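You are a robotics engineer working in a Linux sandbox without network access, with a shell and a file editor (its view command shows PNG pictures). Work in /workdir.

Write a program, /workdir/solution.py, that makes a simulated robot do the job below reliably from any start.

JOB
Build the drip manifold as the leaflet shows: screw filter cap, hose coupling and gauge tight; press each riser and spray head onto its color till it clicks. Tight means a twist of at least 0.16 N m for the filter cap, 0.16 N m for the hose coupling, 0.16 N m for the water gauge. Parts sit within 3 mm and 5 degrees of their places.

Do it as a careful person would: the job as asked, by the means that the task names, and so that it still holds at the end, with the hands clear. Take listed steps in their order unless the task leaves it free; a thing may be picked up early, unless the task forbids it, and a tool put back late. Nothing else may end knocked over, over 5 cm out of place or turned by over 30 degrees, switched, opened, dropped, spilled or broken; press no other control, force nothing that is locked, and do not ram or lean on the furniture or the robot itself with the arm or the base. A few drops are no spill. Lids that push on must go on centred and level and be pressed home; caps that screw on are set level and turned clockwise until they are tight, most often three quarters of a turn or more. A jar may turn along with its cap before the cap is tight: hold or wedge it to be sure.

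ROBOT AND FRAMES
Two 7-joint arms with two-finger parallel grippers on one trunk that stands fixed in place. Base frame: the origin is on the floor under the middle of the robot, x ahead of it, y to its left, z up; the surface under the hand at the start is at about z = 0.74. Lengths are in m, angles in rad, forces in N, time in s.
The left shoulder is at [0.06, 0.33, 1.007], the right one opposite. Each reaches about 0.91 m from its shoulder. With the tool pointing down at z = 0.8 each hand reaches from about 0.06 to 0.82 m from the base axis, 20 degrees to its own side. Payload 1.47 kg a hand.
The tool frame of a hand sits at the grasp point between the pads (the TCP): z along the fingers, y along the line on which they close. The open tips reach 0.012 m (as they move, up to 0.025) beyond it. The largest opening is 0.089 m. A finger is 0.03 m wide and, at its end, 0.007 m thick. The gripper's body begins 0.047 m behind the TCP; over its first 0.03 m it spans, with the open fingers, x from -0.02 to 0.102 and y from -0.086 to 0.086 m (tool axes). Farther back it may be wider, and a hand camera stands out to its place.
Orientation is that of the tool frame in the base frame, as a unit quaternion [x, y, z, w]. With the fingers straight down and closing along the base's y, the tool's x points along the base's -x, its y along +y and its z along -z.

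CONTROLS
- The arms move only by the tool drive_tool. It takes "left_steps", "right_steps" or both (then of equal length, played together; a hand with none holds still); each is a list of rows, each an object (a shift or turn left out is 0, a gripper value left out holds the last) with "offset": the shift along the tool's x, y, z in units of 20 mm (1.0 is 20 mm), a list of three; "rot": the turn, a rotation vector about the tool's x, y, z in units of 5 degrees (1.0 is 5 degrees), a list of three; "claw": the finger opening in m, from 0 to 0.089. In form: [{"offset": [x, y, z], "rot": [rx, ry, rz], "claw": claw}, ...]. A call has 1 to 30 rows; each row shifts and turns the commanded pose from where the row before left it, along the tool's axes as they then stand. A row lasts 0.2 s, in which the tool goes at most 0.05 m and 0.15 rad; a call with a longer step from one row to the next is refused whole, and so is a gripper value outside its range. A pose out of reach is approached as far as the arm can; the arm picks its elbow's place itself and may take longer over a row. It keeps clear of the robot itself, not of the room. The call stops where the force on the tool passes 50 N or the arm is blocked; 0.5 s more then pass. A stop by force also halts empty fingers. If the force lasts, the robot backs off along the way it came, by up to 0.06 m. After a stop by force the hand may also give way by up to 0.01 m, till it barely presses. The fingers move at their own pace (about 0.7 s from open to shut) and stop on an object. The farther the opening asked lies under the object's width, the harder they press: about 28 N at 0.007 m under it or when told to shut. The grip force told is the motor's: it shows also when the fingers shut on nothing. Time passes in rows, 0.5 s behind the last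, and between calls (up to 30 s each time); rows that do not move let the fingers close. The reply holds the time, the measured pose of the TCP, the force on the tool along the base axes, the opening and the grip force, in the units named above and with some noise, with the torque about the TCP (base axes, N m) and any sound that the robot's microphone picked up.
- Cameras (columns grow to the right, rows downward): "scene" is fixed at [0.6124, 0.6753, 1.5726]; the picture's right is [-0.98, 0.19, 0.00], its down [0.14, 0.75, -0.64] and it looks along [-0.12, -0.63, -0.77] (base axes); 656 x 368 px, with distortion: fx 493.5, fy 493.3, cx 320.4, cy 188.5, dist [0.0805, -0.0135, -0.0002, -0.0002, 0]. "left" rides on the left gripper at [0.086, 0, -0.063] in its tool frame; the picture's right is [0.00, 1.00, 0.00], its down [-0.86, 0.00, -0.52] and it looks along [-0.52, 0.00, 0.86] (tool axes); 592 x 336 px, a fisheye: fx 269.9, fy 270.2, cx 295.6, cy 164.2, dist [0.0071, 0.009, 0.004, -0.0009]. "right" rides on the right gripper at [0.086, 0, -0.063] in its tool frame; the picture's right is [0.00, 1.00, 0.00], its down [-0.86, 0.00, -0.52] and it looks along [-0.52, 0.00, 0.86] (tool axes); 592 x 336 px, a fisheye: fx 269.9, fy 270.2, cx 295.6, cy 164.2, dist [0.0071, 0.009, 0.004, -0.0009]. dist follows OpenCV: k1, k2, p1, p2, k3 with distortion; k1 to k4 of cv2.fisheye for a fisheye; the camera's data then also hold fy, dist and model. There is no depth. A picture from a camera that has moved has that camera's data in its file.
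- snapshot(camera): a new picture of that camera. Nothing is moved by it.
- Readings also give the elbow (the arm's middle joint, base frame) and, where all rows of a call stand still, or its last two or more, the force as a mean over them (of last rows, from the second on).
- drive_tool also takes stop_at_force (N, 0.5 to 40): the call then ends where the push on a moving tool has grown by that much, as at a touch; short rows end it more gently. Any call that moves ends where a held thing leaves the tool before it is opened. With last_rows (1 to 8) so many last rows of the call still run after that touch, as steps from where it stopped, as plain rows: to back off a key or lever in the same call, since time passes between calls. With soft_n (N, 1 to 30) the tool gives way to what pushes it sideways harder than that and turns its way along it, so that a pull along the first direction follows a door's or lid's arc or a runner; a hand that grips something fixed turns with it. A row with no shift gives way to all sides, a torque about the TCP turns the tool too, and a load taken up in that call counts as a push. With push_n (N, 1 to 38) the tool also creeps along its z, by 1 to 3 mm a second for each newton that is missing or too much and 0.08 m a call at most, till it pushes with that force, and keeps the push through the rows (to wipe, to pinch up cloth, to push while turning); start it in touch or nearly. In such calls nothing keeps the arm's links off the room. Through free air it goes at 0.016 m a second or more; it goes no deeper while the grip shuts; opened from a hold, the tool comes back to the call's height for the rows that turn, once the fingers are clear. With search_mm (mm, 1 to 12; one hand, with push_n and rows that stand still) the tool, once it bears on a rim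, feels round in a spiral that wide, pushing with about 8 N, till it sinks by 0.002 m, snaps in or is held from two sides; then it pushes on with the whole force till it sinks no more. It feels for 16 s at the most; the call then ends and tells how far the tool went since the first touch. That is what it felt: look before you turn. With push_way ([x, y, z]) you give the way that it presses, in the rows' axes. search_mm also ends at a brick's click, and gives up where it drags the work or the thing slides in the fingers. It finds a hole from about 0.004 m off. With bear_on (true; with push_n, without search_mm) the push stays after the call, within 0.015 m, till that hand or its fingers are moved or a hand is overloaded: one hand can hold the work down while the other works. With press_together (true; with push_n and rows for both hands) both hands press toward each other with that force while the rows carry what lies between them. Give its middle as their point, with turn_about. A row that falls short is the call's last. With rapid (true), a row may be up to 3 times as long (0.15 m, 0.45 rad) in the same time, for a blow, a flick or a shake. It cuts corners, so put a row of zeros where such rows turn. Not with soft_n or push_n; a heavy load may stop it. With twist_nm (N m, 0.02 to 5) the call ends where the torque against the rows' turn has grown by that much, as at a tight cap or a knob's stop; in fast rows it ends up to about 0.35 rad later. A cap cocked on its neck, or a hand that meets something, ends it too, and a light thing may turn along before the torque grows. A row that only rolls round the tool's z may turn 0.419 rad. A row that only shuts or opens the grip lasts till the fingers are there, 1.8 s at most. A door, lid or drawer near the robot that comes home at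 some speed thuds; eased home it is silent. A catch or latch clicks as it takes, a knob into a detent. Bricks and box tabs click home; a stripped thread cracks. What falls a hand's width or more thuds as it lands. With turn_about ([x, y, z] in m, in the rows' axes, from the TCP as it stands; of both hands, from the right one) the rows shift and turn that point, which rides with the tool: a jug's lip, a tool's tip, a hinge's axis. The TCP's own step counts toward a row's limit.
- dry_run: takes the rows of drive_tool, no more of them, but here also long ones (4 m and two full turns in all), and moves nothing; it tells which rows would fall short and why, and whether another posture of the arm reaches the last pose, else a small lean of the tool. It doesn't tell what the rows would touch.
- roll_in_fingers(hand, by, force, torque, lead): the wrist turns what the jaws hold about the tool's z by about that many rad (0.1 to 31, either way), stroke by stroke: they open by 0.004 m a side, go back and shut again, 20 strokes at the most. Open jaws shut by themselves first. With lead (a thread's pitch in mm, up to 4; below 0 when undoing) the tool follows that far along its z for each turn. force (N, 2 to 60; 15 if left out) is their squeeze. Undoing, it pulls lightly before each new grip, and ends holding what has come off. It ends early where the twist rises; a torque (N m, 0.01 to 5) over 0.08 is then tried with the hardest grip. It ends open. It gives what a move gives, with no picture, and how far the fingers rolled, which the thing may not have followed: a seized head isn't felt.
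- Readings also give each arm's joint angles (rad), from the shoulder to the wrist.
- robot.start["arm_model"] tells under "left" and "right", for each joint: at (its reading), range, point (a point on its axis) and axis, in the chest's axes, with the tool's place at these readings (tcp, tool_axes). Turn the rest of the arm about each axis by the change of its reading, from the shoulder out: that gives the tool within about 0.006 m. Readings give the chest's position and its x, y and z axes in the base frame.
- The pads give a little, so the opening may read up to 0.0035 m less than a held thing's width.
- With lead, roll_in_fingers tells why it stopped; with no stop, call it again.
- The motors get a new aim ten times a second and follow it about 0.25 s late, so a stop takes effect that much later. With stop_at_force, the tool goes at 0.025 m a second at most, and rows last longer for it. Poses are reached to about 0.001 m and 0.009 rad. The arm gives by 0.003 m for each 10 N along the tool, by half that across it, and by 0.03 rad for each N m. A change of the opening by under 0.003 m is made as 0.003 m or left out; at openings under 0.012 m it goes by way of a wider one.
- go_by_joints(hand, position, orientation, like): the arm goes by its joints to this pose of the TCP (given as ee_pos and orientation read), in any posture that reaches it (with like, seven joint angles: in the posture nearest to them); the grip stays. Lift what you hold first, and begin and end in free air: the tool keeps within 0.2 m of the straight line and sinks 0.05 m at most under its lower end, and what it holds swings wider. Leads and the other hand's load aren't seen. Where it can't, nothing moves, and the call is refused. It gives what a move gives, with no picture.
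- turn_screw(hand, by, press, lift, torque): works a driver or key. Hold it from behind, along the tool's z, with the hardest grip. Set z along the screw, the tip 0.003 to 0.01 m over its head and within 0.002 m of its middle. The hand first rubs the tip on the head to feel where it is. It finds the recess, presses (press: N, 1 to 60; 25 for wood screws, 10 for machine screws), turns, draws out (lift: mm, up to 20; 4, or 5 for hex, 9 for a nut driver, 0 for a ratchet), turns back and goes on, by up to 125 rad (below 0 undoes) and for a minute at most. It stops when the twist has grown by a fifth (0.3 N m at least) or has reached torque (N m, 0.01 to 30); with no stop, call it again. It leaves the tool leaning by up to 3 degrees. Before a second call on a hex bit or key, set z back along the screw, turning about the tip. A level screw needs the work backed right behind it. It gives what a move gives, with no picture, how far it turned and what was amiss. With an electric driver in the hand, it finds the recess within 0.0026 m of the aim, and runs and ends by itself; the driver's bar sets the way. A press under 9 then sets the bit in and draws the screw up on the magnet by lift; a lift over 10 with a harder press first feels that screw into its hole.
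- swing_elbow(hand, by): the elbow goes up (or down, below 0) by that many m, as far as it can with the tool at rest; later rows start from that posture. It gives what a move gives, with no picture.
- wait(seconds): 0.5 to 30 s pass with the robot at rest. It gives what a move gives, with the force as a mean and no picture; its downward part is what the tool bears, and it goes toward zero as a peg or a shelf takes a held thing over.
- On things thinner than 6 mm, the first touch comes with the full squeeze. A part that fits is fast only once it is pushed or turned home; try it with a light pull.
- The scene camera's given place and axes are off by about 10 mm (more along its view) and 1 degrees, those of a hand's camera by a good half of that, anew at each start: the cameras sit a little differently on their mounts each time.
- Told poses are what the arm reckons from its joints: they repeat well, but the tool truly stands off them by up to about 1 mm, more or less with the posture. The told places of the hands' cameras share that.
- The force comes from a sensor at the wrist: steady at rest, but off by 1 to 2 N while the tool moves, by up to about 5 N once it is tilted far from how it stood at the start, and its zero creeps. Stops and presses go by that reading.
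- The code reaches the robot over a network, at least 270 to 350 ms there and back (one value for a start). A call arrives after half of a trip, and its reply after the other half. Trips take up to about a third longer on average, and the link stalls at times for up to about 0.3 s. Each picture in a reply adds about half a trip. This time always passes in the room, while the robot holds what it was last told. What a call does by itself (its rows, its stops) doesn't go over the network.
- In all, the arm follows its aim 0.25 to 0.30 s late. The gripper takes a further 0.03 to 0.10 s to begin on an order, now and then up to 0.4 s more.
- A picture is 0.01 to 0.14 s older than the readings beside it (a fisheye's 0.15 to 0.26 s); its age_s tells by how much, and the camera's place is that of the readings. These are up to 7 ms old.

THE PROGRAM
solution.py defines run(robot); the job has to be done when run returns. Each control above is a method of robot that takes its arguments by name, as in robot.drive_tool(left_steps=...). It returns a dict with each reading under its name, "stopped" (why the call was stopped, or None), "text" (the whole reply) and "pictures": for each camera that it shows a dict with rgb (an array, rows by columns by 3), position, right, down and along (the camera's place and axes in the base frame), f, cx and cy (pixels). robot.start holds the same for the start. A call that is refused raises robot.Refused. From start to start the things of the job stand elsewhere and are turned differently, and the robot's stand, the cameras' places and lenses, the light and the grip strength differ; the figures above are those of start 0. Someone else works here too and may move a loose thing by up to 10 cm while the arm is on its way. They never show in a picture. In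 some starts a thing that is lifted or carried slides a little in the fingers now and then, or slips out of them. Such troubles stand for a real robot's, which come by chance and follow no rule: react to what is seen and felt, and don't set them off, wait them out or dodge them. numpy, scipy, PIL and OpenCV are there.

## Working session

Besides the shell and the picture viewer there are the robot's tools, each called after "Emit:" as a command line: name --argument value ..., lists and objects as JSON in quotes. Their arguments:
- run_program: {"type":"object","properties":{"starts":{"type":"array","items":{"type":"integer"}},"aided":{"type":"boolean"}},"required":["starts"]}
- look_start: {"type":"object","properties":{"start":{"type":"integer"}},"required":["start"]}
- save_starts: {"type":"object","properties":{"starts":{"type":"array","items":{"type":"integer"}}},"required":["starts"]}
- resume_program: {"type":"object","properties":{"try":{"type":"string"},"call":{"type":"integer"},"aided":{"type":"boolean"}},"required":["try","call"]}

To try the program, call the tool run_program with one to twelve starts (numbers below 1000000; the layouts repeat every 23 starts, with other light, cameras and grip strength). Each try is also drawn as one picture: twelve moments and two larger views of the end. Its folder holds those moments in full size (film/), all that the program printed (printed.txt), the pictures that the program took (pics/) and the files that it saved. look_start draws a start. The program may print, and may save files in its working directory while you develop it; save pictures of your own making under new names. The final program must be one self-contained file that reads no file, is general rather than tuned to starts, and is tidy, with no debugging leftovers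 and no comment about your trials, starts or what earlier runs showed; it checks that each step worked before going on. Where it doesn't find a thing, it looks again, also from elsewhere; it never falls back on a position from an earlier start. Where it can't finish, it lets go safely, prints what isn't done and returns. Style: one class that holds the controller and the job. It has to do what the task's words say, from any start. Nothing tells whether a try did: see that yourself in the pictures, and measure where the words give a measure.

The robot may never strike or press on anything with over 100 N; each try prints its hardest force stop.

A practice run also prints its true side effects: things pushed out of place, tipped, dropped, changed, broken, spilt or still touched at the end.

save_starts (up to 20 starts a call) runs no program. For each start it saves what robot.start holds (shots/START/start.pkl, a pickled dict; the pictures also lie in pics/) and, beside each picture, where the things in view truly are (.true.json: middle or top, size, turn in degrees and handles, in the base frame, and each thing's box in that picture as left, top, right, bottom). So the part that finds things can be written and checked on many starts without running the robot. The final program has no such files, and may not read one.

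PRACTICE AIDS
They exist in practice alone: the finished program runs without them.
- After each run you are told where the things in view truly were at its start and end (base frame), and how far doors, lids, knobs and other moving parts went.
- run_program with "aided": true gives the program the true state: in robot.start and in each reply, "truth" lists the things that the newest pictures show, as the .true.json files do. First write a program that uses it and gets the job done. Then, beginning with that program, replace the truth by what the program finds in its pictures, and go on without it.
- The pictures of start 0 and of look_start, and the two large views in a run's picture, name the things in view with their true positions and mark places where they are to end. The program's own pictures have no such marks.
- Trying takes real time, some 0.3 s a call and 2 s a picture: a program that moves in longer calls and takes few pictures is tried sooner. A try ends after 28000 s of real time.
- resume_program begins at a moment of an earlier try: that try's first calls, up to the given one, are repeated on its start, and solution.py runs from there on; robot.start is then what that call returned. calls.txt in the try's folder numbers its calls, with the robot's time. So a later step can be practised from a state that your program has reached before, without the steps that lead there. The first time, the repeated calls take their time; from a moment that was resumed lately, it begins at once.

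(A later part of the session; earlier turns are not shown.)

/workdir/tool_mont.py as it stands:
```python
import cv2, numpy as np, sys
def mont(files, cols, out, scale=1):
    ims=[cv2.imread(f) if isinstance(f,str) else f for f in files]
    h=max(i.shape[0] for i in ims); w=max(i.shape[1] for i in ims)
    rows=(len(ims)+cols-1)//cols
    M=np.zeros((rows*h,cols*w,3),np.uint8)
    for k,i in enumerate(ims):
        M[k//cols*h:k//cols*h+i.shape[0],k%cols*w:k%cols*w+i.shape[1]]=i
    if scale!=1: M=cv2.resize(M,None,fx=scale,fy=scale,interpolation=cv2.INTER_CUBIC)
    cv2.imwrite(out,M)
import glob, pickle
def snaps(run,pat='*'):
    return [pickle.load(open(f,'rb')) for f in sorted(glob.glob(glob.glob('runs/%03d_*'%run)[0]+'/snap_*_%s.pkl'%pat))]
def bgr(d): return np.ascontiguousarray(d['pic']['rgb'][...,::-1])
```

```bash
cd /workdir && sed -n 1,484p src/f_job.py
```

```text
    # ------------------------------------------------------------ picking a part up

    def plans(self, part, maps, places):
        """For each hand: the holds, the ways to pick the part at the places, and the cost of setting it on."""
        holds, cost = holds_for(part, places[0])
        opening, seat = part.width + 11, self.over_port(part, part.seat)[None]
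        for hand in HANDS:
            picks = self.grasps(hand, maps, places, holds, opening, 65, 15 if abs(places[0, 2, 2]) > 0.9 else 180)
            sets = self.grasps(hand, maps, seat, holds, part.width + 9, part.rim - part.seat + 25)
            yield Record(hand=hand, holds=holds, picks=picks, cost=picks.cost + cost, onward=sets.cost,
                         width=part.width, opening=opening)

    def makeshifts(self, part, maps):
        """Like plans, but for a part in a tight spot; they lead only to a better place.

        They have less room to spare, and may leave it to the closing fingers to turn the part square.
        """
        maps, middle = tightened(maps), middle_of(part, part.at)
        for width, holds, cost in makeshift_holds(part):
            for skew, spare in ((0, 7), (-12, 10), (12, 10)):
                turned = pose(middle) @ about(Z, skew) @ pose(-middle) @ part.at
                for hand in HANDS:
                    picks = self.grasps(hand, maps, turned[None], holds, width + spare, 65, 10)
                    yield Record(hand=hand, holds=holds, picks=picks, cost=picks.cost + cost + spare,
                                 onward=np.full(picks.cost.shape, np.inf), width=width, opening=width + spare)

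    def choose_pick(self, part):
        """The best way to pick the part, if any; one that cannot go on to its port counts as a long detour.

        A part that is perched askew on its port goes by way of the table, unless it cannot stand there.
        """
        perched = floor_under(part, part.at) > 30 and 'riser' not in part.name
        for clutter in (True, False):
            maps = self.relief(part, clutter)
            for plans in (self.plans(part, maps, part.at[None]), self.makeshifts(part, maps)):
                merit, k, plan = best_of((-cost, k, plan) for plan in plans
                                         for k, cost in enumerate((plan.cost + np.minimum(plan.onward, 7))[0]))
                if np.isfinite(merit):
                    return Record(part=part, hand=plan.hand, width=plan.width, opening=plan.opening, clutter=clutter,
                                  hold=plan.holds[k], tool=plan.picks.tools[0, k], joints=plan.picks.joints[0, k],
                                  direct=plan.onward[0, k] < 7 and not perched)
        return None

    def drag_out(self, part):
        """Draw a part that lies in too tight a spot toward the open table, under the shut fingertips."""
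        maps, (touching, leaning), options = self.relief(part), touching_poses(), []
        line = apply(part.at, np.outer(np.linspace(0.2, 0.8, 4) * part.top, Z))
        tools, leaning = (pose(line + part.radius * Z)[:, None] @ touching).reshape(-1, 4, 4), np.tile(leaning, 4)
        for way in about(Z, np.arange(0, 360, 20))[:, :3, 0]:
            shifts = pose(np.outer((0, 12, 24, 36), way))
            rows, columns = cells_of(apply(shifts, line))
            merit = np.mean([maps[margin][rows, columns] == 0 for margin in (0, 2, 6, 16)])
            merit += grown(self.table, -24)[rows // 2, columns // 2].mean() + 0.1 * abs(way @ part.at[:3, 2])
            for hand in HANDS:
                joints, cost = self.choices(hand, tightened(maps), shifts[:, None] @ tools, 0, 45)
                cost = cost.max(0) + leaning
                options.append((40 * merit - cost.min(), hand, tools[cost.argmin()], joints[0, cost.argmin()], way))
        merit, hand, tool, joints, way = best_of(options)
        part.state, self.close_ups = 'lost', []
        if not np.isfinite(merit) or abs(part.at[2, 2]) > 0.5:
            raise RuntimeError(f'there is no room to grasp the {part.name}')
        self.make_way_for(hand)
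        self.travel(hand, maps, raised(tool, 45), joints, 0)
        self.move(hand, raised(tool, 6))
        if self.move(hand, raised(tool, -6), step=1.5, stop_at_force=3):
            bias, path = self.force(hand)[2], divided([self.tool(hand), pose(36 * way) @ self.tool(hand)], 3)
            self.drive(hand, [{}] * 3 + rows_along(path), push_n=4 + max(bias, 0), push_way=(-tool[2, :3]).tolist())
        self.lift(hand, 45)

    def sight(self, part, hand):
        """Look at the part from close by; the picture, if the part lay as expected.

        Where the close-ups of one place differ on which way round it lies, all of them together decide.
        """
        picture, expected, others = self.snapshot(hand), part.at, self.things(part)
        score, at = confirm(part, expected, picture, others)
        in_place = score > FAINT and length(middle_of(part, at) - middle_of(part, expected)) < 12
        self.close_ups = self.close_ups[-4:] + [picture] if in_place else []
        if len(self.close_ups) > 1 and at[:3, 2] @ expected[:3, 2] < 0.96:
            kept, turned = (settle(part, way, self.close_ups, others) for way in (expected, at))
            at = right_way_up(part, turned[1] if turned[0] > kept[0] + 0.01 else kept[1], self.close_ups, others)
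        unmoved = length(middle_of(part, at) - middle_of(part, expected)) < 7 and at[:3, 2] @ expected[:3, 2] > 0.96
        if score < (FAINT if unmoved else FOUND):
            read_paints(picture, moved(self.assembly(), self.manifold) + self.fixtures)
            part.state = 'lost'
            if self.spot(part, [picture], SURE):
                self.review([picture])
            raise RuntimeError(f'the {part.name} is not where it was')
        part.at = headed_like(expected, at) if unmoved else at
        return picture if unmoved else None

    def take_hold(self, way):
        """Shut the fingers, and draw back unless they find the width that is due."""
        if self.grip(way.hand, 0) or not -3 < self.opening(way.hand) - way.width < 3.5:
            self.grip(way.hand, way.opening)
            self.lift(way.hand, 50)
            raise RuntimeError(f'the fingers missed the {way.part.name}')

    def pick(self, part):
        """Come down on the part, looking twice on the way, and lift it; or hold off if it has been moved."""
        way = self.choose_pick(part)
        if way is None:
            return self.drag_out(part)
        hand, grasp = way.hand, inverse(part.at) @ way.tool
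        self.make_way_for(hand)
        self.travel(hand, self.relief(clutter=way.clutter), raised(way.tool, 65), way.joints, way.opening)
        for height in (24, 0):
            picture = self.sight(part, hand)
            if picture is None:
                return self.lift(hand, 0 if height else 40)
            if self.move(hand, raised(part.at @ grasp, height), picture.tool, step=10, stop_at_force=5):
                self.lift(hand, 50)
                raise RuntimeError(f'the fingers met something beside the {part.name}')
        self.close_ups, bias = [], self.force(hand)[2]
        self.take_hold(way)
        way.hold, way.opening = inverse(self.snapshot(hand).tool) @ part.at @ grasp @ way.hold, way.width + 6
        self.held, part.state, part.known = way, 'held', True
        if floor_under(part, part.at) > 30 and self.sticks(hand, bias):
            return self.release('set', self.over_port(part, part.seat), 55)
        self.lift(hand, 30)

    def check_hold(self, picture):
        """Follow the part if it has slid; one that has slid far is to be put down and taken anew.

        The camera sees that well only across its line of sight, so both ways that look alike are tried.
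        """
        part, hold = self.held.part, self.held.hold
        sight = unit(middle_of(part, hold) - place_of(CAMERA))
        across, ends = np.cross(Y, sight), np.outer((0, part.top), Z)
        ways = np.array([3 * across, Y, 0.3 * sight])
        score, seen = refit_hold(part, hold, picture, ways)
        for by in (-8, 8, 14):
            other_score, other = refit_hold(part, pose(by * Z) @ hold, picture, ways)
            if other_score > max(score + 0.15, FOUND):
                score, seen = other_score, other
        shift = (middle_of(part, seen) - middle_of(part, hold)) * (score > 0.3)
        if score > 0.3 and np.abs((apply(seen, ends) - apply(hold, ends)) @ across).max() > 1.3:
            slide = shift @ across
            sideways, deeper = (refit_hold(part, pose(way * slide / (way @ across)) @ hold, picture,
                                           np.array([way, Y, 0.5 * sight])) for way in (X, Z))
            self.held.hold = deeper[1] if deeper[0] > sideways[0] + 0.05 * (slide < 0) else sideways[1]
            self.held.direct = abs(slide) < 3.5
        else:
            self.held.hold = pose(shift * Y) @ hold

    def choose_place(self, maps):
        """Where to put the held part so that it can be taken to its port; the hand's pose and joints there."""
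        held, part = self.held, self.held.part
        spots = pose(free_places(self.table, maps, 0.5 * part.top + 32, self.on_bench(part.port, -130, 0)))
        rests = [rest for rest in part.rests if floor_under(part, rest) < 1 and rest[2, 2] > -0.9]
        if part.at[2, 2] < -0.9:
            rests.append(resting(part.piece, 108))
        groups, options = [part.at[None]], []
        if len(spots):
            groups += [(spots[:, None] @ spins_of(rest, 30)).reshape(-1, 4, 4) for rest in rests]
        for places in groups:
            puts = [self.grasps(held.hand, maps, raised(places, drop), held.hold[None], held.opening, 60, 10)
                    for drop in (2, 9, 20)]
            if any(np.isfinite(put.cost).any() for put in puts):
                onward = np.min([(plan.cost + plan.onward).min(1) for plan in self.plans(part, maps, places)], 0)
                for put, extra in zip(puts, (0, 10, 25)):
                    cost = put.cost[:, 0] + np.minimum(onward, 30) + extra + 20 * (places is groups[0])
                    options += zip(-cost, places, put.tools[:, 0], put.joints[:, 0])
        if not options:
            raise RuntimeError(f'there is no room to put the {part.name} down')
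        return best_of(options)[1:]

    def put_down(self):
        """Put the held part on the table, to take it in a better hold."""
        maps, hand = self.relief(), self.held.hand
        place, tool, joints = self.choose_place(maps)
        self.travel(hand, maps, raised(tool, 60), joints)
        self.move(hand, raised(tool, 25))
        self.move(hand, raised(tool, -10), step=3, stop_at_force=3)
        self.release('loose', place, 60)

    def empty(self, hand, part):
        """Open the hand just above a free place, in case the part is caught in it."""
        maps = self.relief()
        spots = free_places(self.table, maps, 90, self.on_bench(0, -110, 0))
        way = self.grasps(hand, maps, pose(spots + 30 * Z), POINTING_DOWN[None], OPEN, 60)
        if not np.isfinite(way.cost).any():
            raise RuntimeError(f'there is no room to empty the {hand} hand')
        k = way.cost.argmin()
        self.make_way_for(hand)
        self.travel(hand, maps, raised(way.tools[k, 0], 60), way.joints[k, 0])
        self.move(hand, way.tools[k, 0], step=5, stop_at_force=3)
        self.grip(hand, OPEN)
        self.lift(hand, 60)
        part.at = pose(spots[k])

    def find_again(self, part):
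        """Find a lost part; one that slipped may also have lodged between the fingers."""
        hand, self.fumbled = self.fumbled, None
        if hand:
            self.lift(hand, 40)
            if self.opening(hand) < 2 and self.look_for(part):
                return
            self.empty(hand, part)
        if not self.look_for(part):
            raise RuntimeError(f'the {part.name} is nowhere to be seen')

    def release(self, state, at, rise):
        held, self.held = self.held, None
        held.part.state, held.part.at = state, at
        self.grip(held.hand, held.opening)
        self.lift(held.hand, rise)

    # ------------------------------------------------------------ setting a part on its port

    def foot(self):
        return place_of(self.tool(self.held.hand) @ self.held.hold)

    def set_on(self, part):
        """Carry the held part over its port, aim by the camera, lower it into its seat and let go."""
        held, hand = self.held, self.held.hand
        maps, rise = self.relief(), part.rim - part.seat + 25
        way = self.grasps(hand, maps, self.over_port(part, part.seat)[None], held.hold[None], held.opening, rise)
        if not held.direct or not np.isfinite(way.cost[0, 0]):
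            return self.put_down()
        self.travel(hand, maps, raised(way.tools[0, 0], rise), way.joints[0, 0])
        for offset in np.vstack([0 * X, 1.7 * about(Z, np.array([0, 180, 60, 240, 120, 300]))[:, :3, 0]]):
            for height in (5, 3.5) if not offset.any() else (4,):
                picture = self.snapshot(hand)
                self.check_hold(picture)
                if not held.direct:
                    self.lift(hand, 45)
                    raise RuntimeError(f'the {part.name} has slid in the fingers')
                if not self.check_manifold(picture):
                    return
                place = place_of(self.over_port(part, part.rim + height)) + offset
                goal = stood_on(picture.tool @ held.hold, place) @ inverse(held.hold)
                if gap(goal, picture.tool)[1] > 8:
                    return
                touched = self.move(hand, goal, picture.tool, step=8, stop_at_force=4)
                if touched:
                    break
            bias = self.force(hand)[2]
            if not touched and (self.sink(part, bias) or self.sticks(hand, bias)):
                return self.release('set', self.over_port(part, max(self.foot()[2], part.home)), 55)
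            self.lift(hand, max(part.rim - self.foot()[2], 0) + 20)
            if not held.direct:
                break
        self.lift(hand, 20)
        held.direct = False
        if part.piece is CAP:
            # Its two ends look alike, so it is likely the wrong way round.
            held.hold, part.at = end_for_end(part, held.hold), end_for_end(part, part.at)
        raise RuntimeError(f'the {part.name} does not go onto its port')

    def sink(self, part, bias):
        """Push the held part into its seat, harder once it has entered; tell whether it went in and not beside it.

        A spray head that sinks freely or too deep without a click has missed its riser, and is to be taken anew.
        """
        hand, self.clicked = self.held.hand, False
        self.push_down(hand, 5, bias)
        for force, entered in part.pushes:
            if not self.clicked and part.home + 3 < self.foot()[2] < part.rim + entered:
                self.push_down(hand, force, bias)
        match, manifold = self.manifold_in(self.snapshot(hand))
        foot = place_of(inverse(manifold) @ pose(self.foot())) - part.port * X
        astray = length(foot[:2]) > 4 and match > self.poorest_match
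        if 'head' in part.name and not self.clicked and foot[2] < part.taken:
            self.held.direct = self.force(hand)[2] - bias > 7 and foot[2] > part.home - 1
        return self.held.direct and part.home - 6 < foot[2] < part.taken and (self.clicked or not astray)

    def sticks(self, hand, bias):
        """Ease off till the held part has risen; if it holds against a light pull, lower it again and tell so."""
        level = self.tool(hand)[2, 3] + 5
        for _ in range(15):
            self.lift(hand, 3)
            if self.force(hand)[2] < bias - 2:
                self.lift(hand, -3)
                return True
            if self.tool(hand)[2, 3] > level:
                break
        return False

    def inspect(self, part, hand):
        """Make sure from above that the part stands on its port."""
        picture = self.snapshot(hand)
        if not self.check_manifold(picture):
            raise RuntimeError('the manifold has moved')
        score, at = settle(part, part.at, [picture], self.things(part), (4, 2, 2), 2.0)
        if score < 0.3 or length(place_of(at) - place_of(part.at)) > 6:
            part.state = 'lost'
            raise RuntimeError(f'the {part.name} is not on its port')
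        if right_way_up(part, at, [picture], self.things(part))[2, 2] < 0:
            part.state, part.at = 'loose', end_for_end(part, self.over_port(part, part.rim))
            raise RuntimeError(f'the {part.name} is upside down')
        return picture

    # ------------------------------------------------------------ making a part fast

    def press(self, part):
        """Press the part home with the shut fingertips; if they sink too far, it is not there.

        A click between two calls goes unheard, so a part that bears the full force at its home depth is fast as well.
        """
        maps, (tools, leaning) = self.relief(part), touching_poses()

        def over_top(foot):
            return pose(place_of(self.over_port(part, foot + part.top))) @ tools

        options = []
        for hand in HANDS:
            joints, cost = self.choices(hand, maps, over_top(part.home), 0, 45)
            cost += leaning + (gap(self.tool(hand), part.at)[0] > 200)
            options.append((cost.min(), hand, cost.argmin(), joints[cost.argmin()]))
        cost, hand, k, joints = min(options, key=lambda option: option[0])
        if not np.isfinite(cost):
            raise RuntimeError(f'there is no room to press the {part.name}')
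        self.make_way_for(hand)
        self.travel(hand, self.relief(), over_top(part.home + 45)[k], joints, 40)
        picture = self.inspect(part, hand)
        self.grip(hand, 0)
        idle = self.force(hand)
        self.move(hand, over_top(part.at[2, 3] + 3)[k], picture.tool, step=10, stop_at_force=4)
        level = over_top(part.home + 3)[k, 2, 3]
        depth, load = self.bear_down(hand, idle, level)
        if self.tool(hand)[2, 3] < level - 10:
            part.state = 'lost'
        elif self.tool(hand)[2, 3] < level and (self.clicked or load > 30):
            part.state = 'done'
        self.lift(hand, 35 + depth)
        if part.state != 'done':
            raise RuntimeError(f'the {part.name} has not clicked')

    def bear_down(self, hand, idle, level):
        """Press in small steps till it has clicked below the level; tell how deep the aim went, and the peak load.

        The arm bends under the load, so its aim is steered against any sideways drift or force.
        """
        start, aim, load = self.tool(hand), np.zeros(3), 0
        while load < 42 and aim[2] > -50 and not (self.clicked and self.tool(hand)[2, 3] < level):
            step = 3 if load < 28 else 1.5
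            stray = place_of(self.tool(hand) - start) - 0.25 * (self.force(hand) - idle) * (load > 2)
            aside = (aim - 0.8 * stray) * (1 + step / max(-aim[2], 9) * (load > 2))
            last, aim = aim, np.append(aside[:2], aim[2] - step)
            if self.drive(hand, rows_along(pose([last, aim]) @ start) + [{}]):
                break
            load = max(load, (self.force(hand) - idle)[2])
        return -aim[2], load

    def choose_stroke(self, part):
        """The hand, hold, first pose and angle of the longest easy clockwise stroke round the part."""
        maps, options = self.relief(part), []
        spins = about(Z, -np.arange(0, 720, 10))
        for hand in HANDS:
            for slant in (0, -15, 15, -30, 30):
                hold = turning_hold(part, slant)
                tools = self.over_port(part, part.home) @ spins @ inverse(hold)
                joints, cost = self.choices(hand, maps, tools[:36], part.width + 9, part.seat - part.home + 25)
                joints, fine = np.tile(joints, (2, 1)), np.tile((cost < 5) & (np.abs(joints[:, 6]) < 2.7), 2)
                links = fine[:-1] & fine[1:] & (np.abs(np.diff(joints[:, 6])) < 0.6)
                runs = [np.append(links[first:first + 30], False).argmin() for first in range(36)]
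                first = np.argmax(runs)
                options.append((runs[first] - abs(slant) / 8, runs[first], Record(
                    part=part, hand=hand, width=part.width, opening=part.width + 9, hold=hold, direct=True,
                    spin=spins[first], joints=joints[first], angle=np.radians(10 * runs[first]))))
        _, steps, stroke = max(options, key=lambda option: option[0] + 100 * (option[1] >= 4))
        if steps < 4:
            raise RuntimeError(f'there is no room to turn the {part.name}')
        return stroke

    def turn(self, stroke, angle, **options):
        """Turn the hand clockwise round the part's axis; tell how far it went and if it was stopped."""
        count = int(abs(angle) / (0.3 if stroke.hold[2, 2] < -0.999 else 0.14)) + 1
        before = self.tool(stroke.hand)
        move = stroke.hold @ pose(turn=-angle / count * Z) @ inverse(stroke.hold)
        stopped = self.drive(stroke.hand, rows_along(np.array([np.eye(4), move])) * count, **options)
        went = -turn_of(self.tool(stroke.hand) @ inverse(before))[2]
        return (went + 0.3) % TURN - 0.3 if stopped else angle, stopped

    def wind(self, part, stroke, resisting):
        """One stroke with the part gripped, in small steps once it resists; the angle, and if it still resists."""
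        hand, went = stroke.hand, 0.0
        self.lift(hand, -part.pitch * stroke.angle / TURN)
        if not resisting:
            went, resisting = self.turn(stroke, stroke.angle, twist_nm=0.08)
        while resisting and went < stroke.angle and self.twist(hand) - stroke.idle < TIGHT + 0.03:
            went += self.turn(stroke, 0.06)[0]
            resisting = self.twist(hand) - stroke.idle > 0.04 or went < 0.3
        return went, resisting

    def screw(self, part):
        """Turn the part down stroke by stroke till it is tight; take it off again if it jams or never takes."""
        stroke = self.choose_stroke(part)
        hand = stroke.hand

        def first_pose(foot):
            return self.over_port(part, foot) @ stroke.spin @ inverse(stroke.hold)

        self.make_way_for(hand)
        self.travel(hand, self.relief(), first_pose(part.seat + 25), stroke.joints, stroke.opening)
        picture = self.inspect(part, hand)
        if self.move(hand, first_pose(part.at[2, 3]), picture.tool, step=10, stop_at_force=5):
            self.lift(hand, 30)
            raise RuntimeError(f'the fingers met something beside the {part.name}')
        foot, turns, resisting = min(part.at[2, 3], part.seat), 0.0, False
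        while True:
            stroke.idle = self.twist(hand)
            self.take_hold(stroke)
            went, resisting = self.wind(part, stroke, resisting)
            turns += went / TURN
            part.at = self.over_port(part, max(foot - part.pitch * turns, part.home))
            twist = self.twist(hand)
            self.grip(hand, stroke.opening)
            tight = twist - self.twist(hand) > TIGHT
            if tight or turns > 7:
                break
            self.turn(stroke, -went)
            self.move(hand, first_pose(part.at[2, 3]))
        if not tight or part.at[2, 3] > part.home + 3:
            self.take_off(part, stroke, went)
            raise RuntimeError(f'the {part.name} does not run down its thread')
        part.state = 'done'
        self.lift(hand, 45)

    def take_off(self, part, stroke, angle):
        """Turn the part back and lift it off its port; if the thread holds it, it is well on its way down."""
        self.take_hold(stroke)
        self.turn(stroke, -angle)
        self.held, part.state = stroke, 'held'
        if self.move(stroke.hand, raised(self.tool(stroke.hand), 25), step=2, stop_at_force=3):
            self.release('set', self.over_port(part, part.home + 2), 45)

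    # ------------------------------------------------------------ the job

    def advance(self, part):
        """Do the next step for the part."""
        if part.state == 'lost':
            self.find_again(part)
        elif part.state == 'loose':
            self.pick(part)
        elif part.state == 'held':
            self.set_on(part)
        elif part.pitch:
            self.screw(part)
        elif part.seat > part.home:
            self.press(part)
        else:
            self.inspect(part, min(HANDS, key=lambda hand: gap(self.tool(hand), part.at)[0]))
            part.state = 'done'

    def attempt(self, step, *arguments):
        """Try a step; tell whether it went through."""
        try:
            step(*arguments)
        except (RuntimeError, ValueError, self.robot.Refused) as setback:
            print(f'Setback: {setback}.')
            return False
        return True

    def fit(self, part):
        """Work on the part till it is fast, or for as long as there is hope; tell whether it is fast."""
        steps = self.setbacks = 0
        while part.state != 'done' and steps + 3 * self.setbacks < 80:
            steps += 1
            self.setbacks += not self.attempt(self.advance, part)
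        return part.state == 'done'

    def let_go(self):
        """Lower the held part onto whatever is under it, and open the fingers."""
        self.move(self.held.hand, raised(self.tool(self.held.hand), -400), step=5, stop_at_force=3)
        self.release('lost', None, 80)

    def build(self):
        """Fit the parts in their order as far as that goes, get the hands clear and tell how it stands."""
        if self.attempt(self.survey):
            all(self.fit(part) for part in self.parts)
        for step in (self.put_down, self.let_go):
            if self.held:
                self.attempt(step)
        for hand in HANDS if self.manifold is not None else ():
            self.attempt(self.park, hand)
        left = [part.name for part in self.parts if part.state != 'done']
        print('Not done: ' + ', '.join(left) + '.' if left else 'The manifold is built.')


def run(robot):
    Assembler(robot).build()
```

```bash
cd /workdir && cat v/m.py; sed -n 272,290p runs/062_start262/calls.txt | cut -c1-200; ./py v/m.py 062_start262 3 316 318 321 330 333 337
```

```text
import sys,glob
from tool_mont import mont
run=glob.glob('/workdir/runs/'+sys.argv[1]+'*')[0]
mont([glob.glob(f'{run}/pics/{int(k):03d}_*.png')[0] for k in sys.argv[3:]],int(sys.argv[2]),'/workdir/v/m.png',0.7)
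272 582.5 s dry_run
273 588.2 s drive_tool
274 588.5 s snapshot
275 591.4 s drive_tool
276 591.7 s snapshot
277 593.9 s drive_tool
278 595.1 s drive_tool
279 595.4 s snapshot
280 597.0 s drive_tool
281 597.7 s dry_run
282 600.0 s drive_tool
283 601.4 s drive_tool
284 601.9 s dry_run
285 607.3 s drive_tool
286 607.8 s dry_run
287 611.4 s drive_tool
288 611.7 s snapshot
289 613.2 s dry_run
290 616.8 s drive_tool
```

View /workdir/v/m.png

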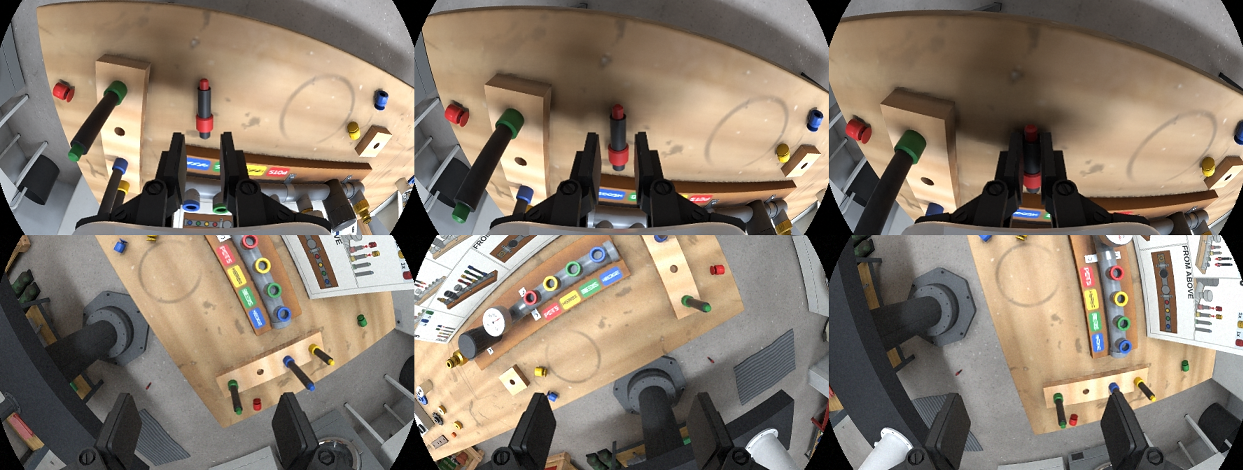

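```bash
cd /workdir && sed -n 1,407p src/e_motion.py
```

```text
# ---------------------------------------------------------------- the controller and the job

FAINT, FOUND, SURE = 0.37, 0.45, 0.58
TIGHT = 0.2
TURN = 2 * np.pi
LOOKOUTS = {'left': ((-320, 60), (-100, -130), (-330, -40)), 'right': ((320, 60), (100, -130), (330, -40))}


class Assembler:
    """Drives the two arms and builds the manifold. A step that fails raises RuntimeError."""

    def __init__(self, robot):
        self.robot = robot
        self.state = robot.start
        self.arms = {hand: arm_from(robot.start, hand) for hand in HANDS}
        self.told_mounts = {hand: [] for hand in HANDS}
        self.mounts = {hand: np.eye(4) for hand in HANDS}
        self.parts = kit()
        self.manifold = None
        self.fixtures = []
        self.clutter = np.full(MAP_SIZE, 125, np.int16)
        self.table = None
        self.held = None
        self.fumbled = None
        self.close_ups = []
        self.clicked = False
        self.looks = 0
        self.setbacks = 0
        self.chance = np.random.default_rng(0)
        self.poorest_match = 0.26

    # ------------------------------------------------------------ readings and calls

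    def tool(self, hand):
        turn = Rotation.from_quat(self.state[hand + '_orientation']).as_rotvec()
        return pose(1000 * (self.state[hand + '_ee_pos'] - TABLE), turn)

    def joints(self, hand):
        """The joint angles; of the two sets that bend the shoulder alike, the one with less twist."""
        joints = np.array(self.state[hand + '_joint angles'])
        if abs(joints[2]) > np.pi / 2 and abs(joints[0]) > np.pi / 2:
            joints[:3] = joints[:3] * (1, -1, 1) - np.pi * np.sign(joints[:3]) * (1, 0, 1)
        return joints

    def opening(self, hand):
        return 1000 * self.state[hand + '_width']

    def force(self, hand):
        return np.array(self.state[hand + '_wrist_force'])

    def twist(self, hand):
        return self.state[hand + '_torque'][2]

    def drive(self, hand, rows, **options):
        """Play the rows; tell why they were stopped, if they were."""
        for first in range(0, len(rows), 30):
            self.state = self.robot.drive_tool(**{hand + '_steps': rows[first:first + 30]}, **options)
            self.clicked |= any(line.startswith('heard') and ('snap' in line or 'click' in line)
                                for line in self.state['text'].splitlines())
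            if self.state['stopped']:
                break
        if self.held and self.opening(self.held.hand) < 0.6 * self.held.width:
            part, self.held = self.held.part, None
            part.state, part.at, self.fumbled = 'lost', self.tool(hand), hand
            raise RuntimeError(f'the {part.name} slipped from the fingers')
        return self.state['stopped']

    def move(self, hand, goal, start=None, step=45.0, **options):
        """Go straight to the goal and come to rest."""
        start = self.tool(hand) if start is None else start
        return self.drive(hand, rows_along(divided([start, goal], step)) + [{}], **options)

    def lift(self, hand, by):
        self.move(hand, raised(self.tool(hand), by), step=20)

    def grip(self, hand, opening):
        return self.drive(hand, [{'claw': min(opening, OPEN) / 1000}])

    def push_down(self, hand, force, bias):
        """Press straight down while giving way to the sides."""
        way = -self.tool(hand)[2, :3]
        self.drive(hand, [{}] * 6, push_n=float(np.clip(force + bias, 1, 38)), push_way=way.tolist(), soft_n=1)

    def picture_in(self, reply, hand):
        """The hand's picture, with the tool's pose as the camera's place tells it, which is steadier than a reading."""
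        picture = picture_from(reply['pictures'][hand], hand)
        offset = inverse(self.tool(hand) @ CAMERA) @ picture.told
        self.told_mounts[hand].append([place_of(offset), turn_of(offset)])
        picture.tool = picture.told @ inverse(CAMERA @ pose(*np.median(self.told_mounts[hand], 0)))
        picture.camera = picture.told @ self.mounts[hand]
        picture.fingers = moved(finger_shape(self.opening(hand)), picture.tool)
        return picture

    def snapshot(self, hand):
        return self.picture_in(self.robot.snapshot(camera=hand), hand)

    # ------------------------------------------------------------ what stands where

    def assembly(self):
        """The shape of the manifold with the parts that are fast on it, in its own axes."""
        return MANIFOLD + [moved([part.piece], pose((part.port, 0, part.home)))[0]
                           for part in self.parts if part.state == 'done']

    def loose_things(self, but=None):
        return self.fixtures + [moved([part.piece], part.at)[0] for part in self.parts
                                if part is not but and part.state in ('loose', 'set')]

    def things(self, but=None):
        return moved(self.assembly(), self.manifold) + self.loose_things(but)

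    def relief(self, but=None, clutter=True):
        return widened(np.maximum(heights_of(self.things(but)), self.clutter * clutter))

    def over_port(self, part, height):
        return self.manifold @ pose((part.port, 0, height))

    # ------------------------------------------------------------ getting about

    def crowding(self, maps, tools, opening):
        """A cost for how near the hand comes to things at each pose; inf where it would touch."""
        return (nearness(maps, apply(tools, finger_points(opening)), 2, 6, True)
                + nearness(maps, apply(tools, body_points(opening)), 6, 16))

    def postures(self, hand, maps, tools, headroom=0.0):
        """For each tool pose the best joint angles that also reach that much higher, and their cost."""
        arm, now = self.arms[hand], self.joints(hand)
        aim = place_of(tools) - arm.points[0]
        seeds = np.tile([[0, 0.3, 0, 1.7, 0, 1.2, 0], [0, 0.3, 0, 2.0, 1.9, 1.2, 0],
                         [0, 0.3, 0, 2.0, -1.9, 1.2, 0], [*now[:6], 0]], (len(tools), 1, 1))
        seeds[:, :3, 0] = np.arctan2(aim[:, 1], aim[:, 0])[:, None] * arm.axes[0, 2]
        goals = np.repeat(tools, 4, 0)
        joints, reached = backward(arm, goals, seeds.reshape(-1, 7))
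        cost = nearness(maps, link_points(arm, joints), 56, 80)
        if headroom:
            joints, higher = backward(arm, raised(goals, headroom), joints, 8)
            reached &= higher
        strain = np.maximum(np.abs(joints - (0, 0.3, 0, 1.65, 0, 1.3, 0)) - (1.5, 0.7, 0.7, 0.85, 2.4, 0.8, 2.5), 0)
        cost += 3 * strain.sum(1) + 0.15 * np.abs(joints - now).max(1) + np.where(reached, 0, np.inf)
        best = cost.reshape(-1, 4).argmin(1) + 4 * np.arange(len(tools))
        return joints[best], cost[best]

    def choices(self, hand, maps, tools, opening, headroom):
        """The joints above, and the cost of, every tool pose of an array.

        After setbacks the costs vary by chance, so that a way that fails is not taken over and over.
        """
        flat = tools.reshape(-1, 4, 4)
        tips = apply(flat, grid((-15, 15), (-opening / 2 - 7, opening / 2 + 7), (fingertip(opening),)))
        joints, cost = np.zeros((len(flat), 7)), np.full(len(flat), np.inf)
        upright = np.flatnonzero((flat[:, 2, 2] < 0.2) & (tips[..., 2].min(1) > 0.5))
        for batch in np.array_split(upright, len(upright) // 500 + 1):
            cost[batch] = self.crowding(maps, flat[batch], opening)
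            clear = batch[np.isfinite(cost[batch])]
            if len(clear):
                joints[clear], posture = self.postures(hand, maps, flat[clear], headroom)
                cost[clear] += posture - self.chance.gumbel(0, min(self.setbacks // 2, 2) / 2, len(clear))
        return joints.reshape(*tools.shape[:-2], 7), cost.reshape(tools.shape[:-2])

    def grasps(self, hand, maps, places, holds, opening, headroom, step=15):
        """The best way round for the hand, for a part at each of the places in each of the holds."""
        tools = places[:, None, None] @ about(Z, np.arange(0, 360, step)) @ inverse(holds)[:, None]
        joints, cost = self.choices(hand, maps, tools, opening, headroom)
        best = (*np.indices(cost.shape[:2]), cost.argmin(2))
        return Record(tools=tools[best], joints=joints[best], cost=cost[best])

    def routes(self, hand, maps, goal, joints):
        """Clear paths to the goal that follow an even change of the joints, the best first.

        A part is carried gently, and where there is room it rises on its way in from the table's edge.
        """
        arm, start, now = self.arms[hand], self.tool(hand), self.joints(hand)
        trial = forward(arm, np.linspace(now, joints, 13))[0]
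        shifts, turns = gap(trial[:-1], trial[1:])
        along = np.linspace(now, joints, int(12 * max(shifts.max() / 43, turns.max() / 7.5)) + 2)
        direct = np.array([start, *forward(arm, along[1:-1])[0], goal])
        gone = np.cumsum([0, *length(np.diff(direct[:, :2, 3], axis=0))])
        solid = [finger_points(self.opening(hand)), body_points(self.opening(hand))]
        carrying = self.held and self.held.hand == hand
        if carrying:
            solid.append(apply(self.held.hold, convex_bits(self.held.part.piece)[:, ::2].reshape(-1, 3)))
        found = []
        for level, sloping in grid((0, 80, 110, 140, 170, 200, 235, 270, 310, 350), (0, 1) if carrying else (0,)):
            rise = np.clip(level - direct[:, 2, 3], 0, gone if sloping else None)
            over, bent, reached = within_reach(arm, direct, along, rise)
            path = divided([start, *over, goal], 30 if carrying else 45)
            path = path[np.append(True, np.abs(np.diff(path, axis=0)).max((1, 2)) > 1e-6)]
            points = apply(divided([raised(start, rise[0]), *over, goal], 12, 0.07)[1:], np.vstack(solid))
            if not intrusion(maps, points, 2).any():
                cost = ((intrusion(maps, points, 16) > 0) + 5 * (intrusion(maps, points, 6) > 0)
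                        + 1 * (points[..., 2].min(1) < 55)).sum()
                cost += 5 * (intrusion(maps, link_points(arm, bent), 56) > 0).sum()
                found.append((cost + level / 200 - 4 * sloping + 1000 * (not reached), path))
        return [path for _, path in sorted(found, key=lambda entry: entry[0])]

    def follow(self, hand, maps, goal, joints):
        """Go along the best clear path that the arm can do; tell whether there was one."""
        if np.abs(joints - self.joints(hand)).max() < 1.5 and np.less(gap(self.tool(hand), goal), (12, 12)).all():
            return not self.move(hand, goal)
        for path in self.routes(hand, maps, goal, joints):
            coarse = path[np.unique(np.linspace(0, len(path) - 1, 31).round().astype(int))]
            if 'fall short' not in self.robot.dry_run(**{hand + '_steps': rows_along(coarse)})['text']:
                stopped = self.drive(hand, rows_along(path) + [{}])
                if stopped or np.greater(gap(self.tool(hand), goal), (10, 5)).any():
                    raise RuntimeError(f'the {hand} hand did not arrive ({stopped})')
                return True
        return False

    def travel(self, hand, maps, goal, joints, opening=None):
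        """Take the hand through free air to the goal, if need be by a detour, and set the fingers' opening."""
        if opening is not None and opening < self.opening(hand) - 3:
            self.grip(hand, opening)
        if not self.follow(hand, maps, goal, joints):
            self.park(hand)
            self.set_opening(hand, opening)
            if not self.follow(hand, maps, goal, joints):
                raise RuntimeError(f'the {hand} hand has no clear way')
        self.set_opening(hand, opening)

    def set_opening(self, hand, opening):
        if opening is not None and abs(opening - self.opening(hand)) > 1:
            self.grip(hand, opening)

    def park(self, hand):
        """Take the hand out to its own side, and undo any twist that its shoulder has gathered."""
        shoulder, maps = self.arms[hand].points[0], self.relief(clutter=self.table is None)
        goal = pose((shoulder[0] + 230, 1.45 * shoulder[1], 330)) @ about(Z, 90 * np.sign(shoulder[1])) @ POINTING_DOWN
        joints = self.postures(hand, maps, goal[None])[0][0]
        if gap(self.tool(hand), goal)[0] > 30 and not self.follow(hand, maps, goal, joints):
            raise RuntimeError(f'the {hand} hand has no clear way aside')
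        if abs(self.state[hand + '_joint angles'][2]) > 1.6:
            self.state = self.robot.go_by_joints(
                hand=hand, position=(place_of(goal) / 1000 + TABLE).tolist(),
                orientation=Rotation.from_matrix(goal[:3, :3]).as_quat().tolist(), like=joints.tolist())

    def make_way_for(self, hand):
        self.park(HANDS[1 - HANDS.index(hand)])

    # ------------------------------------------------------------ looking

    def view(self, hand, target, distance, yaw=None, pitch=10):
        """Pictures, one or none, of the target from about this distance and direction."""
        self.make_way_for(hand)
        maps = self.relief()
        angles = grid(np.arange(0, 360, 15), (-20, -10, 0, 10, 20, 30, 40))
        tools = about(Z, angles[:, 0]) @ POINTING_DOWN @ about(Y, angles[:, 1])
        tools = pose(target - place_of(tools @ CAMERA @ pose(distance * Z))) @ tools
        sight = target + np.linspace(0.3, 1, 30)[:, None] * (place_of(tools @ CAMERA) - target)[:, None]
        solid = apply(tools, np.vstack([finger_points(OPEN), body_points(OPEN)]))
        joints, cost = self.postures(hand, maps, tools)
        cost += np.abs(angles[:, 1] - pitch) / 15
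        if yaw is not None:
            cost += np.abs((angles[:, 0] - yaw + 180) % 360 - 180) / 15
        cost[(intrusion(maps, sight, 0) > 0) | (intrusion(maps, solid, 16) > 0)] = np.inf
        for k in np.argsort(cost)[:min(3, np.isfinite(cost).sum())]:
            try:
                self.travel(hand, maps, tools[k], joints[k])
                return [self.snapshot(hand)]
            except RuntimeError as setback:
                print(f'Trying another viewpoint: {setback}.')
        return []

    def nearest_hand(self, place):
        return min(HANDS, key=lambda hand: length(self.arms[hand].points[0] - place))

    def on_bench(self, x, y, height):
        return place_of(self.manifold @ pose((x, y, height)))

    def locate(self, pictures, least):
        """Fit the manifold and the cameras' mounts to the pictures; keep them, and tell so, if they match."""
        for picture in pictures:
            picture.camera = picture.told
            read_paints(picture)
        guesses = rough_manifold(pictures) @ pose(grid((-9, 0, 9), (-9, 0, 9), (0,)))
        score, manifold, mounts = best_of(calibrate(pictures, guess) for guess in guesses)
        if score > least:
            self.manifold, self.mounts = manifold, mounts
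        return score > least

    def prepare(self, pictures, in_the_way=()):
        for picture in pictures:
            picture.camera = picture.told @ self.mounts[picture.hand]
            read_paints(picture, in_the_way)

    def find_manifold(self):
        """Find the manifold from where the hands stand, else from higher up and other sides."""
        pictures = [self.picture_in(self.state, hand) for hand in HANDS]
        for shift, turn in (((60, 0, 70), 40), ((60, 0, 0), 50), ((-120, 60, 0), 45), (None, None)):
            if self.locate(pictures, FAINT):
                return pictures
            for hand, side in zip(HANDS, (1, -1)) if shift else ():
                tool = self.tool(hand)
                self.move(hand, pose(place_of(tool) + np.multiply(shift, (1, side, 1)))
                          @ about(Z, side * turn) @ pose(-place_of(tool)) @ tool)
                pictures.append(self.snapshot(hand))
        raise RuntimeError('the manifold is nowhere to be seen')

    def tour(self):
        """Pictures of the manifold from close by and of the bench round it, by each hand."""
        pictures = []
        for hand, side, middle in zip(HANDS, (1, -1), (-20, 70)):
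            close = self.on_bench(middle, 0, 85)
            far = [self.on_bench(x, y, 130) for x, y in LOOKOUTS[hand]]
            for target, distance, yaw, pitch in ((close, 180, 15, 0), (far[0], 200, 45, 10), (close, 170, 90, 20),
                                                 (far[1], 220, 90, 25), (far[2], 200, 135, 15),
                                                 (close, 180, 180, 25), (close, 180, 255, 5)):
                pictures += self.view(hand, target, distance, side * yaw, pitch)
        return pictures

    def survey(self):
        """Look at the bench from many sides: this tells how the cameras sit and where all things are."""
        pictures = self.find_manifold()
        self.prepare(pictures)
        self.fixtures = leaflets(pictures, self.manifold)
        for _ in range(3):
            closer = self.tour()
            if self.locate(closer, FOUND):
                break
        else:
            raise RuntimeError('the pictures of the manifold do not agree')
        pictures += closer
        self.prepare(pictures)
        self.fixtures = leaflets(pictures, self.manifold)
        self.prepare(pictures, self.things())
        self.table = table_and_clutter(pictures, self.things())[0]
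        for part in self.parts:
            self.spot(part, pictures)
        self.fixtures += blocks(pictures, self.parts, self.things())
        self.clutter = table_and_clutter(pictures, self.things())[1]

    def spot(self, part, pictures, least=FOUND):
        """Search the pictures for the part, on the table or else on the board; tell whether it is there.

        What lay on the table while the part was known to be elsewhere is not the part.
        """
        others = self.things(part)
        ground = heights_of(others)[::2, ::2]
        strangers = grown(grown(self.clutter[::2, ::2] > 0, -4), 20) & part.known
        in_reach = np.any([length(SPOTS - arm.points[0]) < 900 for arm in self.arms.values()], 0)
        on_table = grown(grown(self.table, 68), -52) & in_reach & ~strangers
        score, at = search(part, pictures, others, (ground < 20) & on_table)
        if score < SURE:
            match, lying = search(part, pictures, others, (16 < ground) & (ground < 20), 18)
            # The tag of its own colour looks much like a spray head.
            on_tag = match and length(middle_of(part, lying) - self.on_bench(part.port, -32, 26)) < 20
            score, at = best_of([(score, at), (match * (0.8 if on_tag else 1), lying)])
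        if score > least:
            part.state, part.at, part.known = 'loose', at, part.known or score > SURE
        return score > least

    def look_for(self, part):
        """Look for a lost part, first round where it last was, then all over the bench; tell if it is found."""
        targets = [self.on_bench(x, y, 130) for x, y in [(0, 0), *LOOKOUTS['left'], *LOOKOUTS['right']]]
        if part.at is not None:
            last = place_of(part.at) * (1, 1, 0) + 130 * Z
            targets = [last, last] + sorted(targets, key=lambda target: length(target - last))
        pictures = []
        for target in targets:
            hand, self.looks = self.nearest_hand(target), self.looks + 1
            for picture in self.view(hand, target, 190, (20 + self.looks * 97 % 200) * (1 if hand == 'left' else -1)):
                read_paints(picture, moved(self.assembly(), self.manifold) + self.fixtures)
                pictures.append(picture)
                score, at = on_port(part, self.over_port(part, 0), pictures, self.things(part))
                if score > SURE:
                    part.state, part.at = 'set' if at[2, 2] > 0.99 else 'loose', at
                    return True
                if self.spot(part, pictures, SURE):
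                    self.review(pictures)
                    return True
        return self.spot(part, pictures)

    def review(self, pictures):
        """Search anew for any loose part that the pictures no longer show in its place."""
        for part in self.parts:
            if part.state == 'loose':
                others = self.things(part)
                showing = [picture for picture in pictures if sees(picture, middle_of(part, part.at), others)]
                if showing and settle(part, part.at, showing, others)[0] < 0.25:
                    self.spot(part, pictures)

    def manifold_in(self, picture):
        """The score and pose of the manifold near the place where it was."""
        held = moved([self.held.part.piece], picture.tool @ self.held.hold) if self.held else []
        return refit(self.assembly(), self.manifold, [picture], self.loose_things() + held)

    def check_manifold(self, picture):
        """Follow the manifold, which may have slid; tell whether the picture showed it near its place.

        If not, the hand goes to look from above. Where that shows it unmoved, such a poor match is let pass in future.
        """
        match, at = self.manifold_in(picture)
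        near = match >= self.poorest_match
        if not near:
            pictures = [picture] + self.view(picture.hand, self.on_bench(0, 0, 130), 220)
            self.prepare(pictures)
            score, at = best_of(refit(self.assembly(), guess, pictures[-1:], ())
                                for guess in (self.manifold, rough_manifold(pictures)))
            if score < 0.3:
                raise RuntimeError('the manifold is not where it was')
            if gap(at, self.manifold)[0] < 6:
                self.poorest_match = 0.7 * match
        for part in self.parts:
            if part.state == 'set':
                part.at = at @ inverse(self.manifold) @ part.at
        self.manifold = at
        return near
```

```bash
cd /workdir && for d in runs/0[3-6]*; do n=$(grep -c "slipped" $d/printed.txt); if [ "$n" != 0 ]; then echo "$d slips=$n :: $(grep slipped $d/printed.txt | sed 's/Setback: the //; s/ slipped from the fingers.//' | tr '\n' ',' | cut -c1-80) :: $(grep -E 'Not done|is built' $d/printed.txt | tail -1 | cut -c1-60)"; fi; done; ls runs | cut -c1-3 | uniq -c | tail -22
```

```text
runs/033_start26 slips=1 :: water gauge, :: The manifold is built.
runs/033_start28 slips=1 :: green riser, :: The manifold is built.
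runs/033_start30 slips=1 :: blue spray head, :: The manifold is built.
runs/033_start44 slips=1 :: hose coupling, :: The manifold is built.
runs/033_start45 slips=1 ::  the red riser, :: Not done: red riser, yellow riser, green riser, blue riser, 
runs/039_start12 slips=1 :: red riser, :: The manifold is built.
runs/039_start30 slips=1 :: blue spray head, :: The manifold is built.
runs/047_start204 slips=1 :: water gauge, :: The manifold is built.
runs/047_start210 slips=1 :: hose coupling, :: The manifold is built.
runs/052_start219 slips=1 :: hose coupling, :: The manifold is built.
runs/057_start232 slips=1 :: green riser, :: The manifold is built.
runs/057_start235 slips=1 :: red riser, :: The manifold is built.
runs/057_start239 slips=1 :: green spray head, :: The manifold is built.
runs/058_start242 slips=1 :: hose coupling, :: Not done: yellow spray head, green spray head, blue spray he
runs/058_start243 slips=1 :: hose coupling, :: The manifold is built.
runs/058_start250 slips=1 :: red riser, :: The manifold is built.
runs/058_start251 slips=1 :: hose coupling, :: Not done: green riser, blue riser, red spray head, yellow sp
runs/062_start262 slips=1 :: red riser, :: Not done: red riser, yellow riser, green riser, blue riser, 
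     10 041
      8 042
      1 043
      1 044
      1 045
      1 046
     12 047
      1 048
      1 049
      4 050
      4 051
     12 052
      1 053
      1 054
      4 055
      2 056
     12 057
     11 058
      3 059
      3 060
      2 061
     12 062
```

View /workdir/runs/062_start259/film.png

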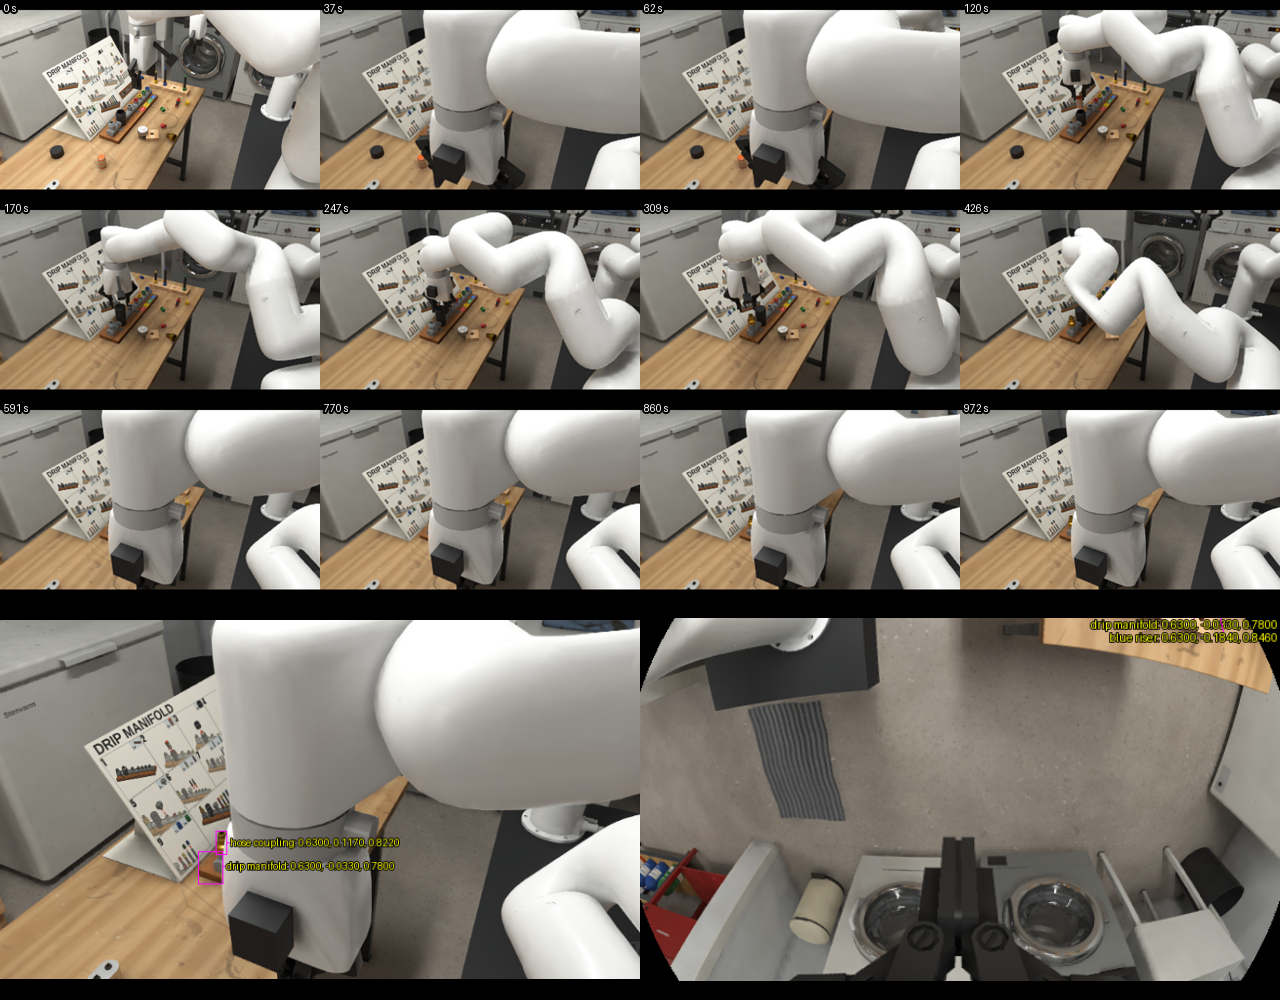

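```bash
cd /workdir && ls runs/062_start259/pics/*.png | tail -4; tail -3 runs/062_start259/printed.txt; L=$(ls runs/062_start259/pics/*.png | sed 's/.*\///; s/_.*//' | sort -n | tail -6 | tr '\n' ' '); ./py v/m.py 062_start259 3 $L
```

```text
runs/062_start259/pics/584_right.png
runs/062_start259/pics/586_right.png
runs/062_start259/pics/592_right.png
runs/062_start259/pics/598_right.png
Setback: the filter screen is not where it was.
The manifold is built.
```

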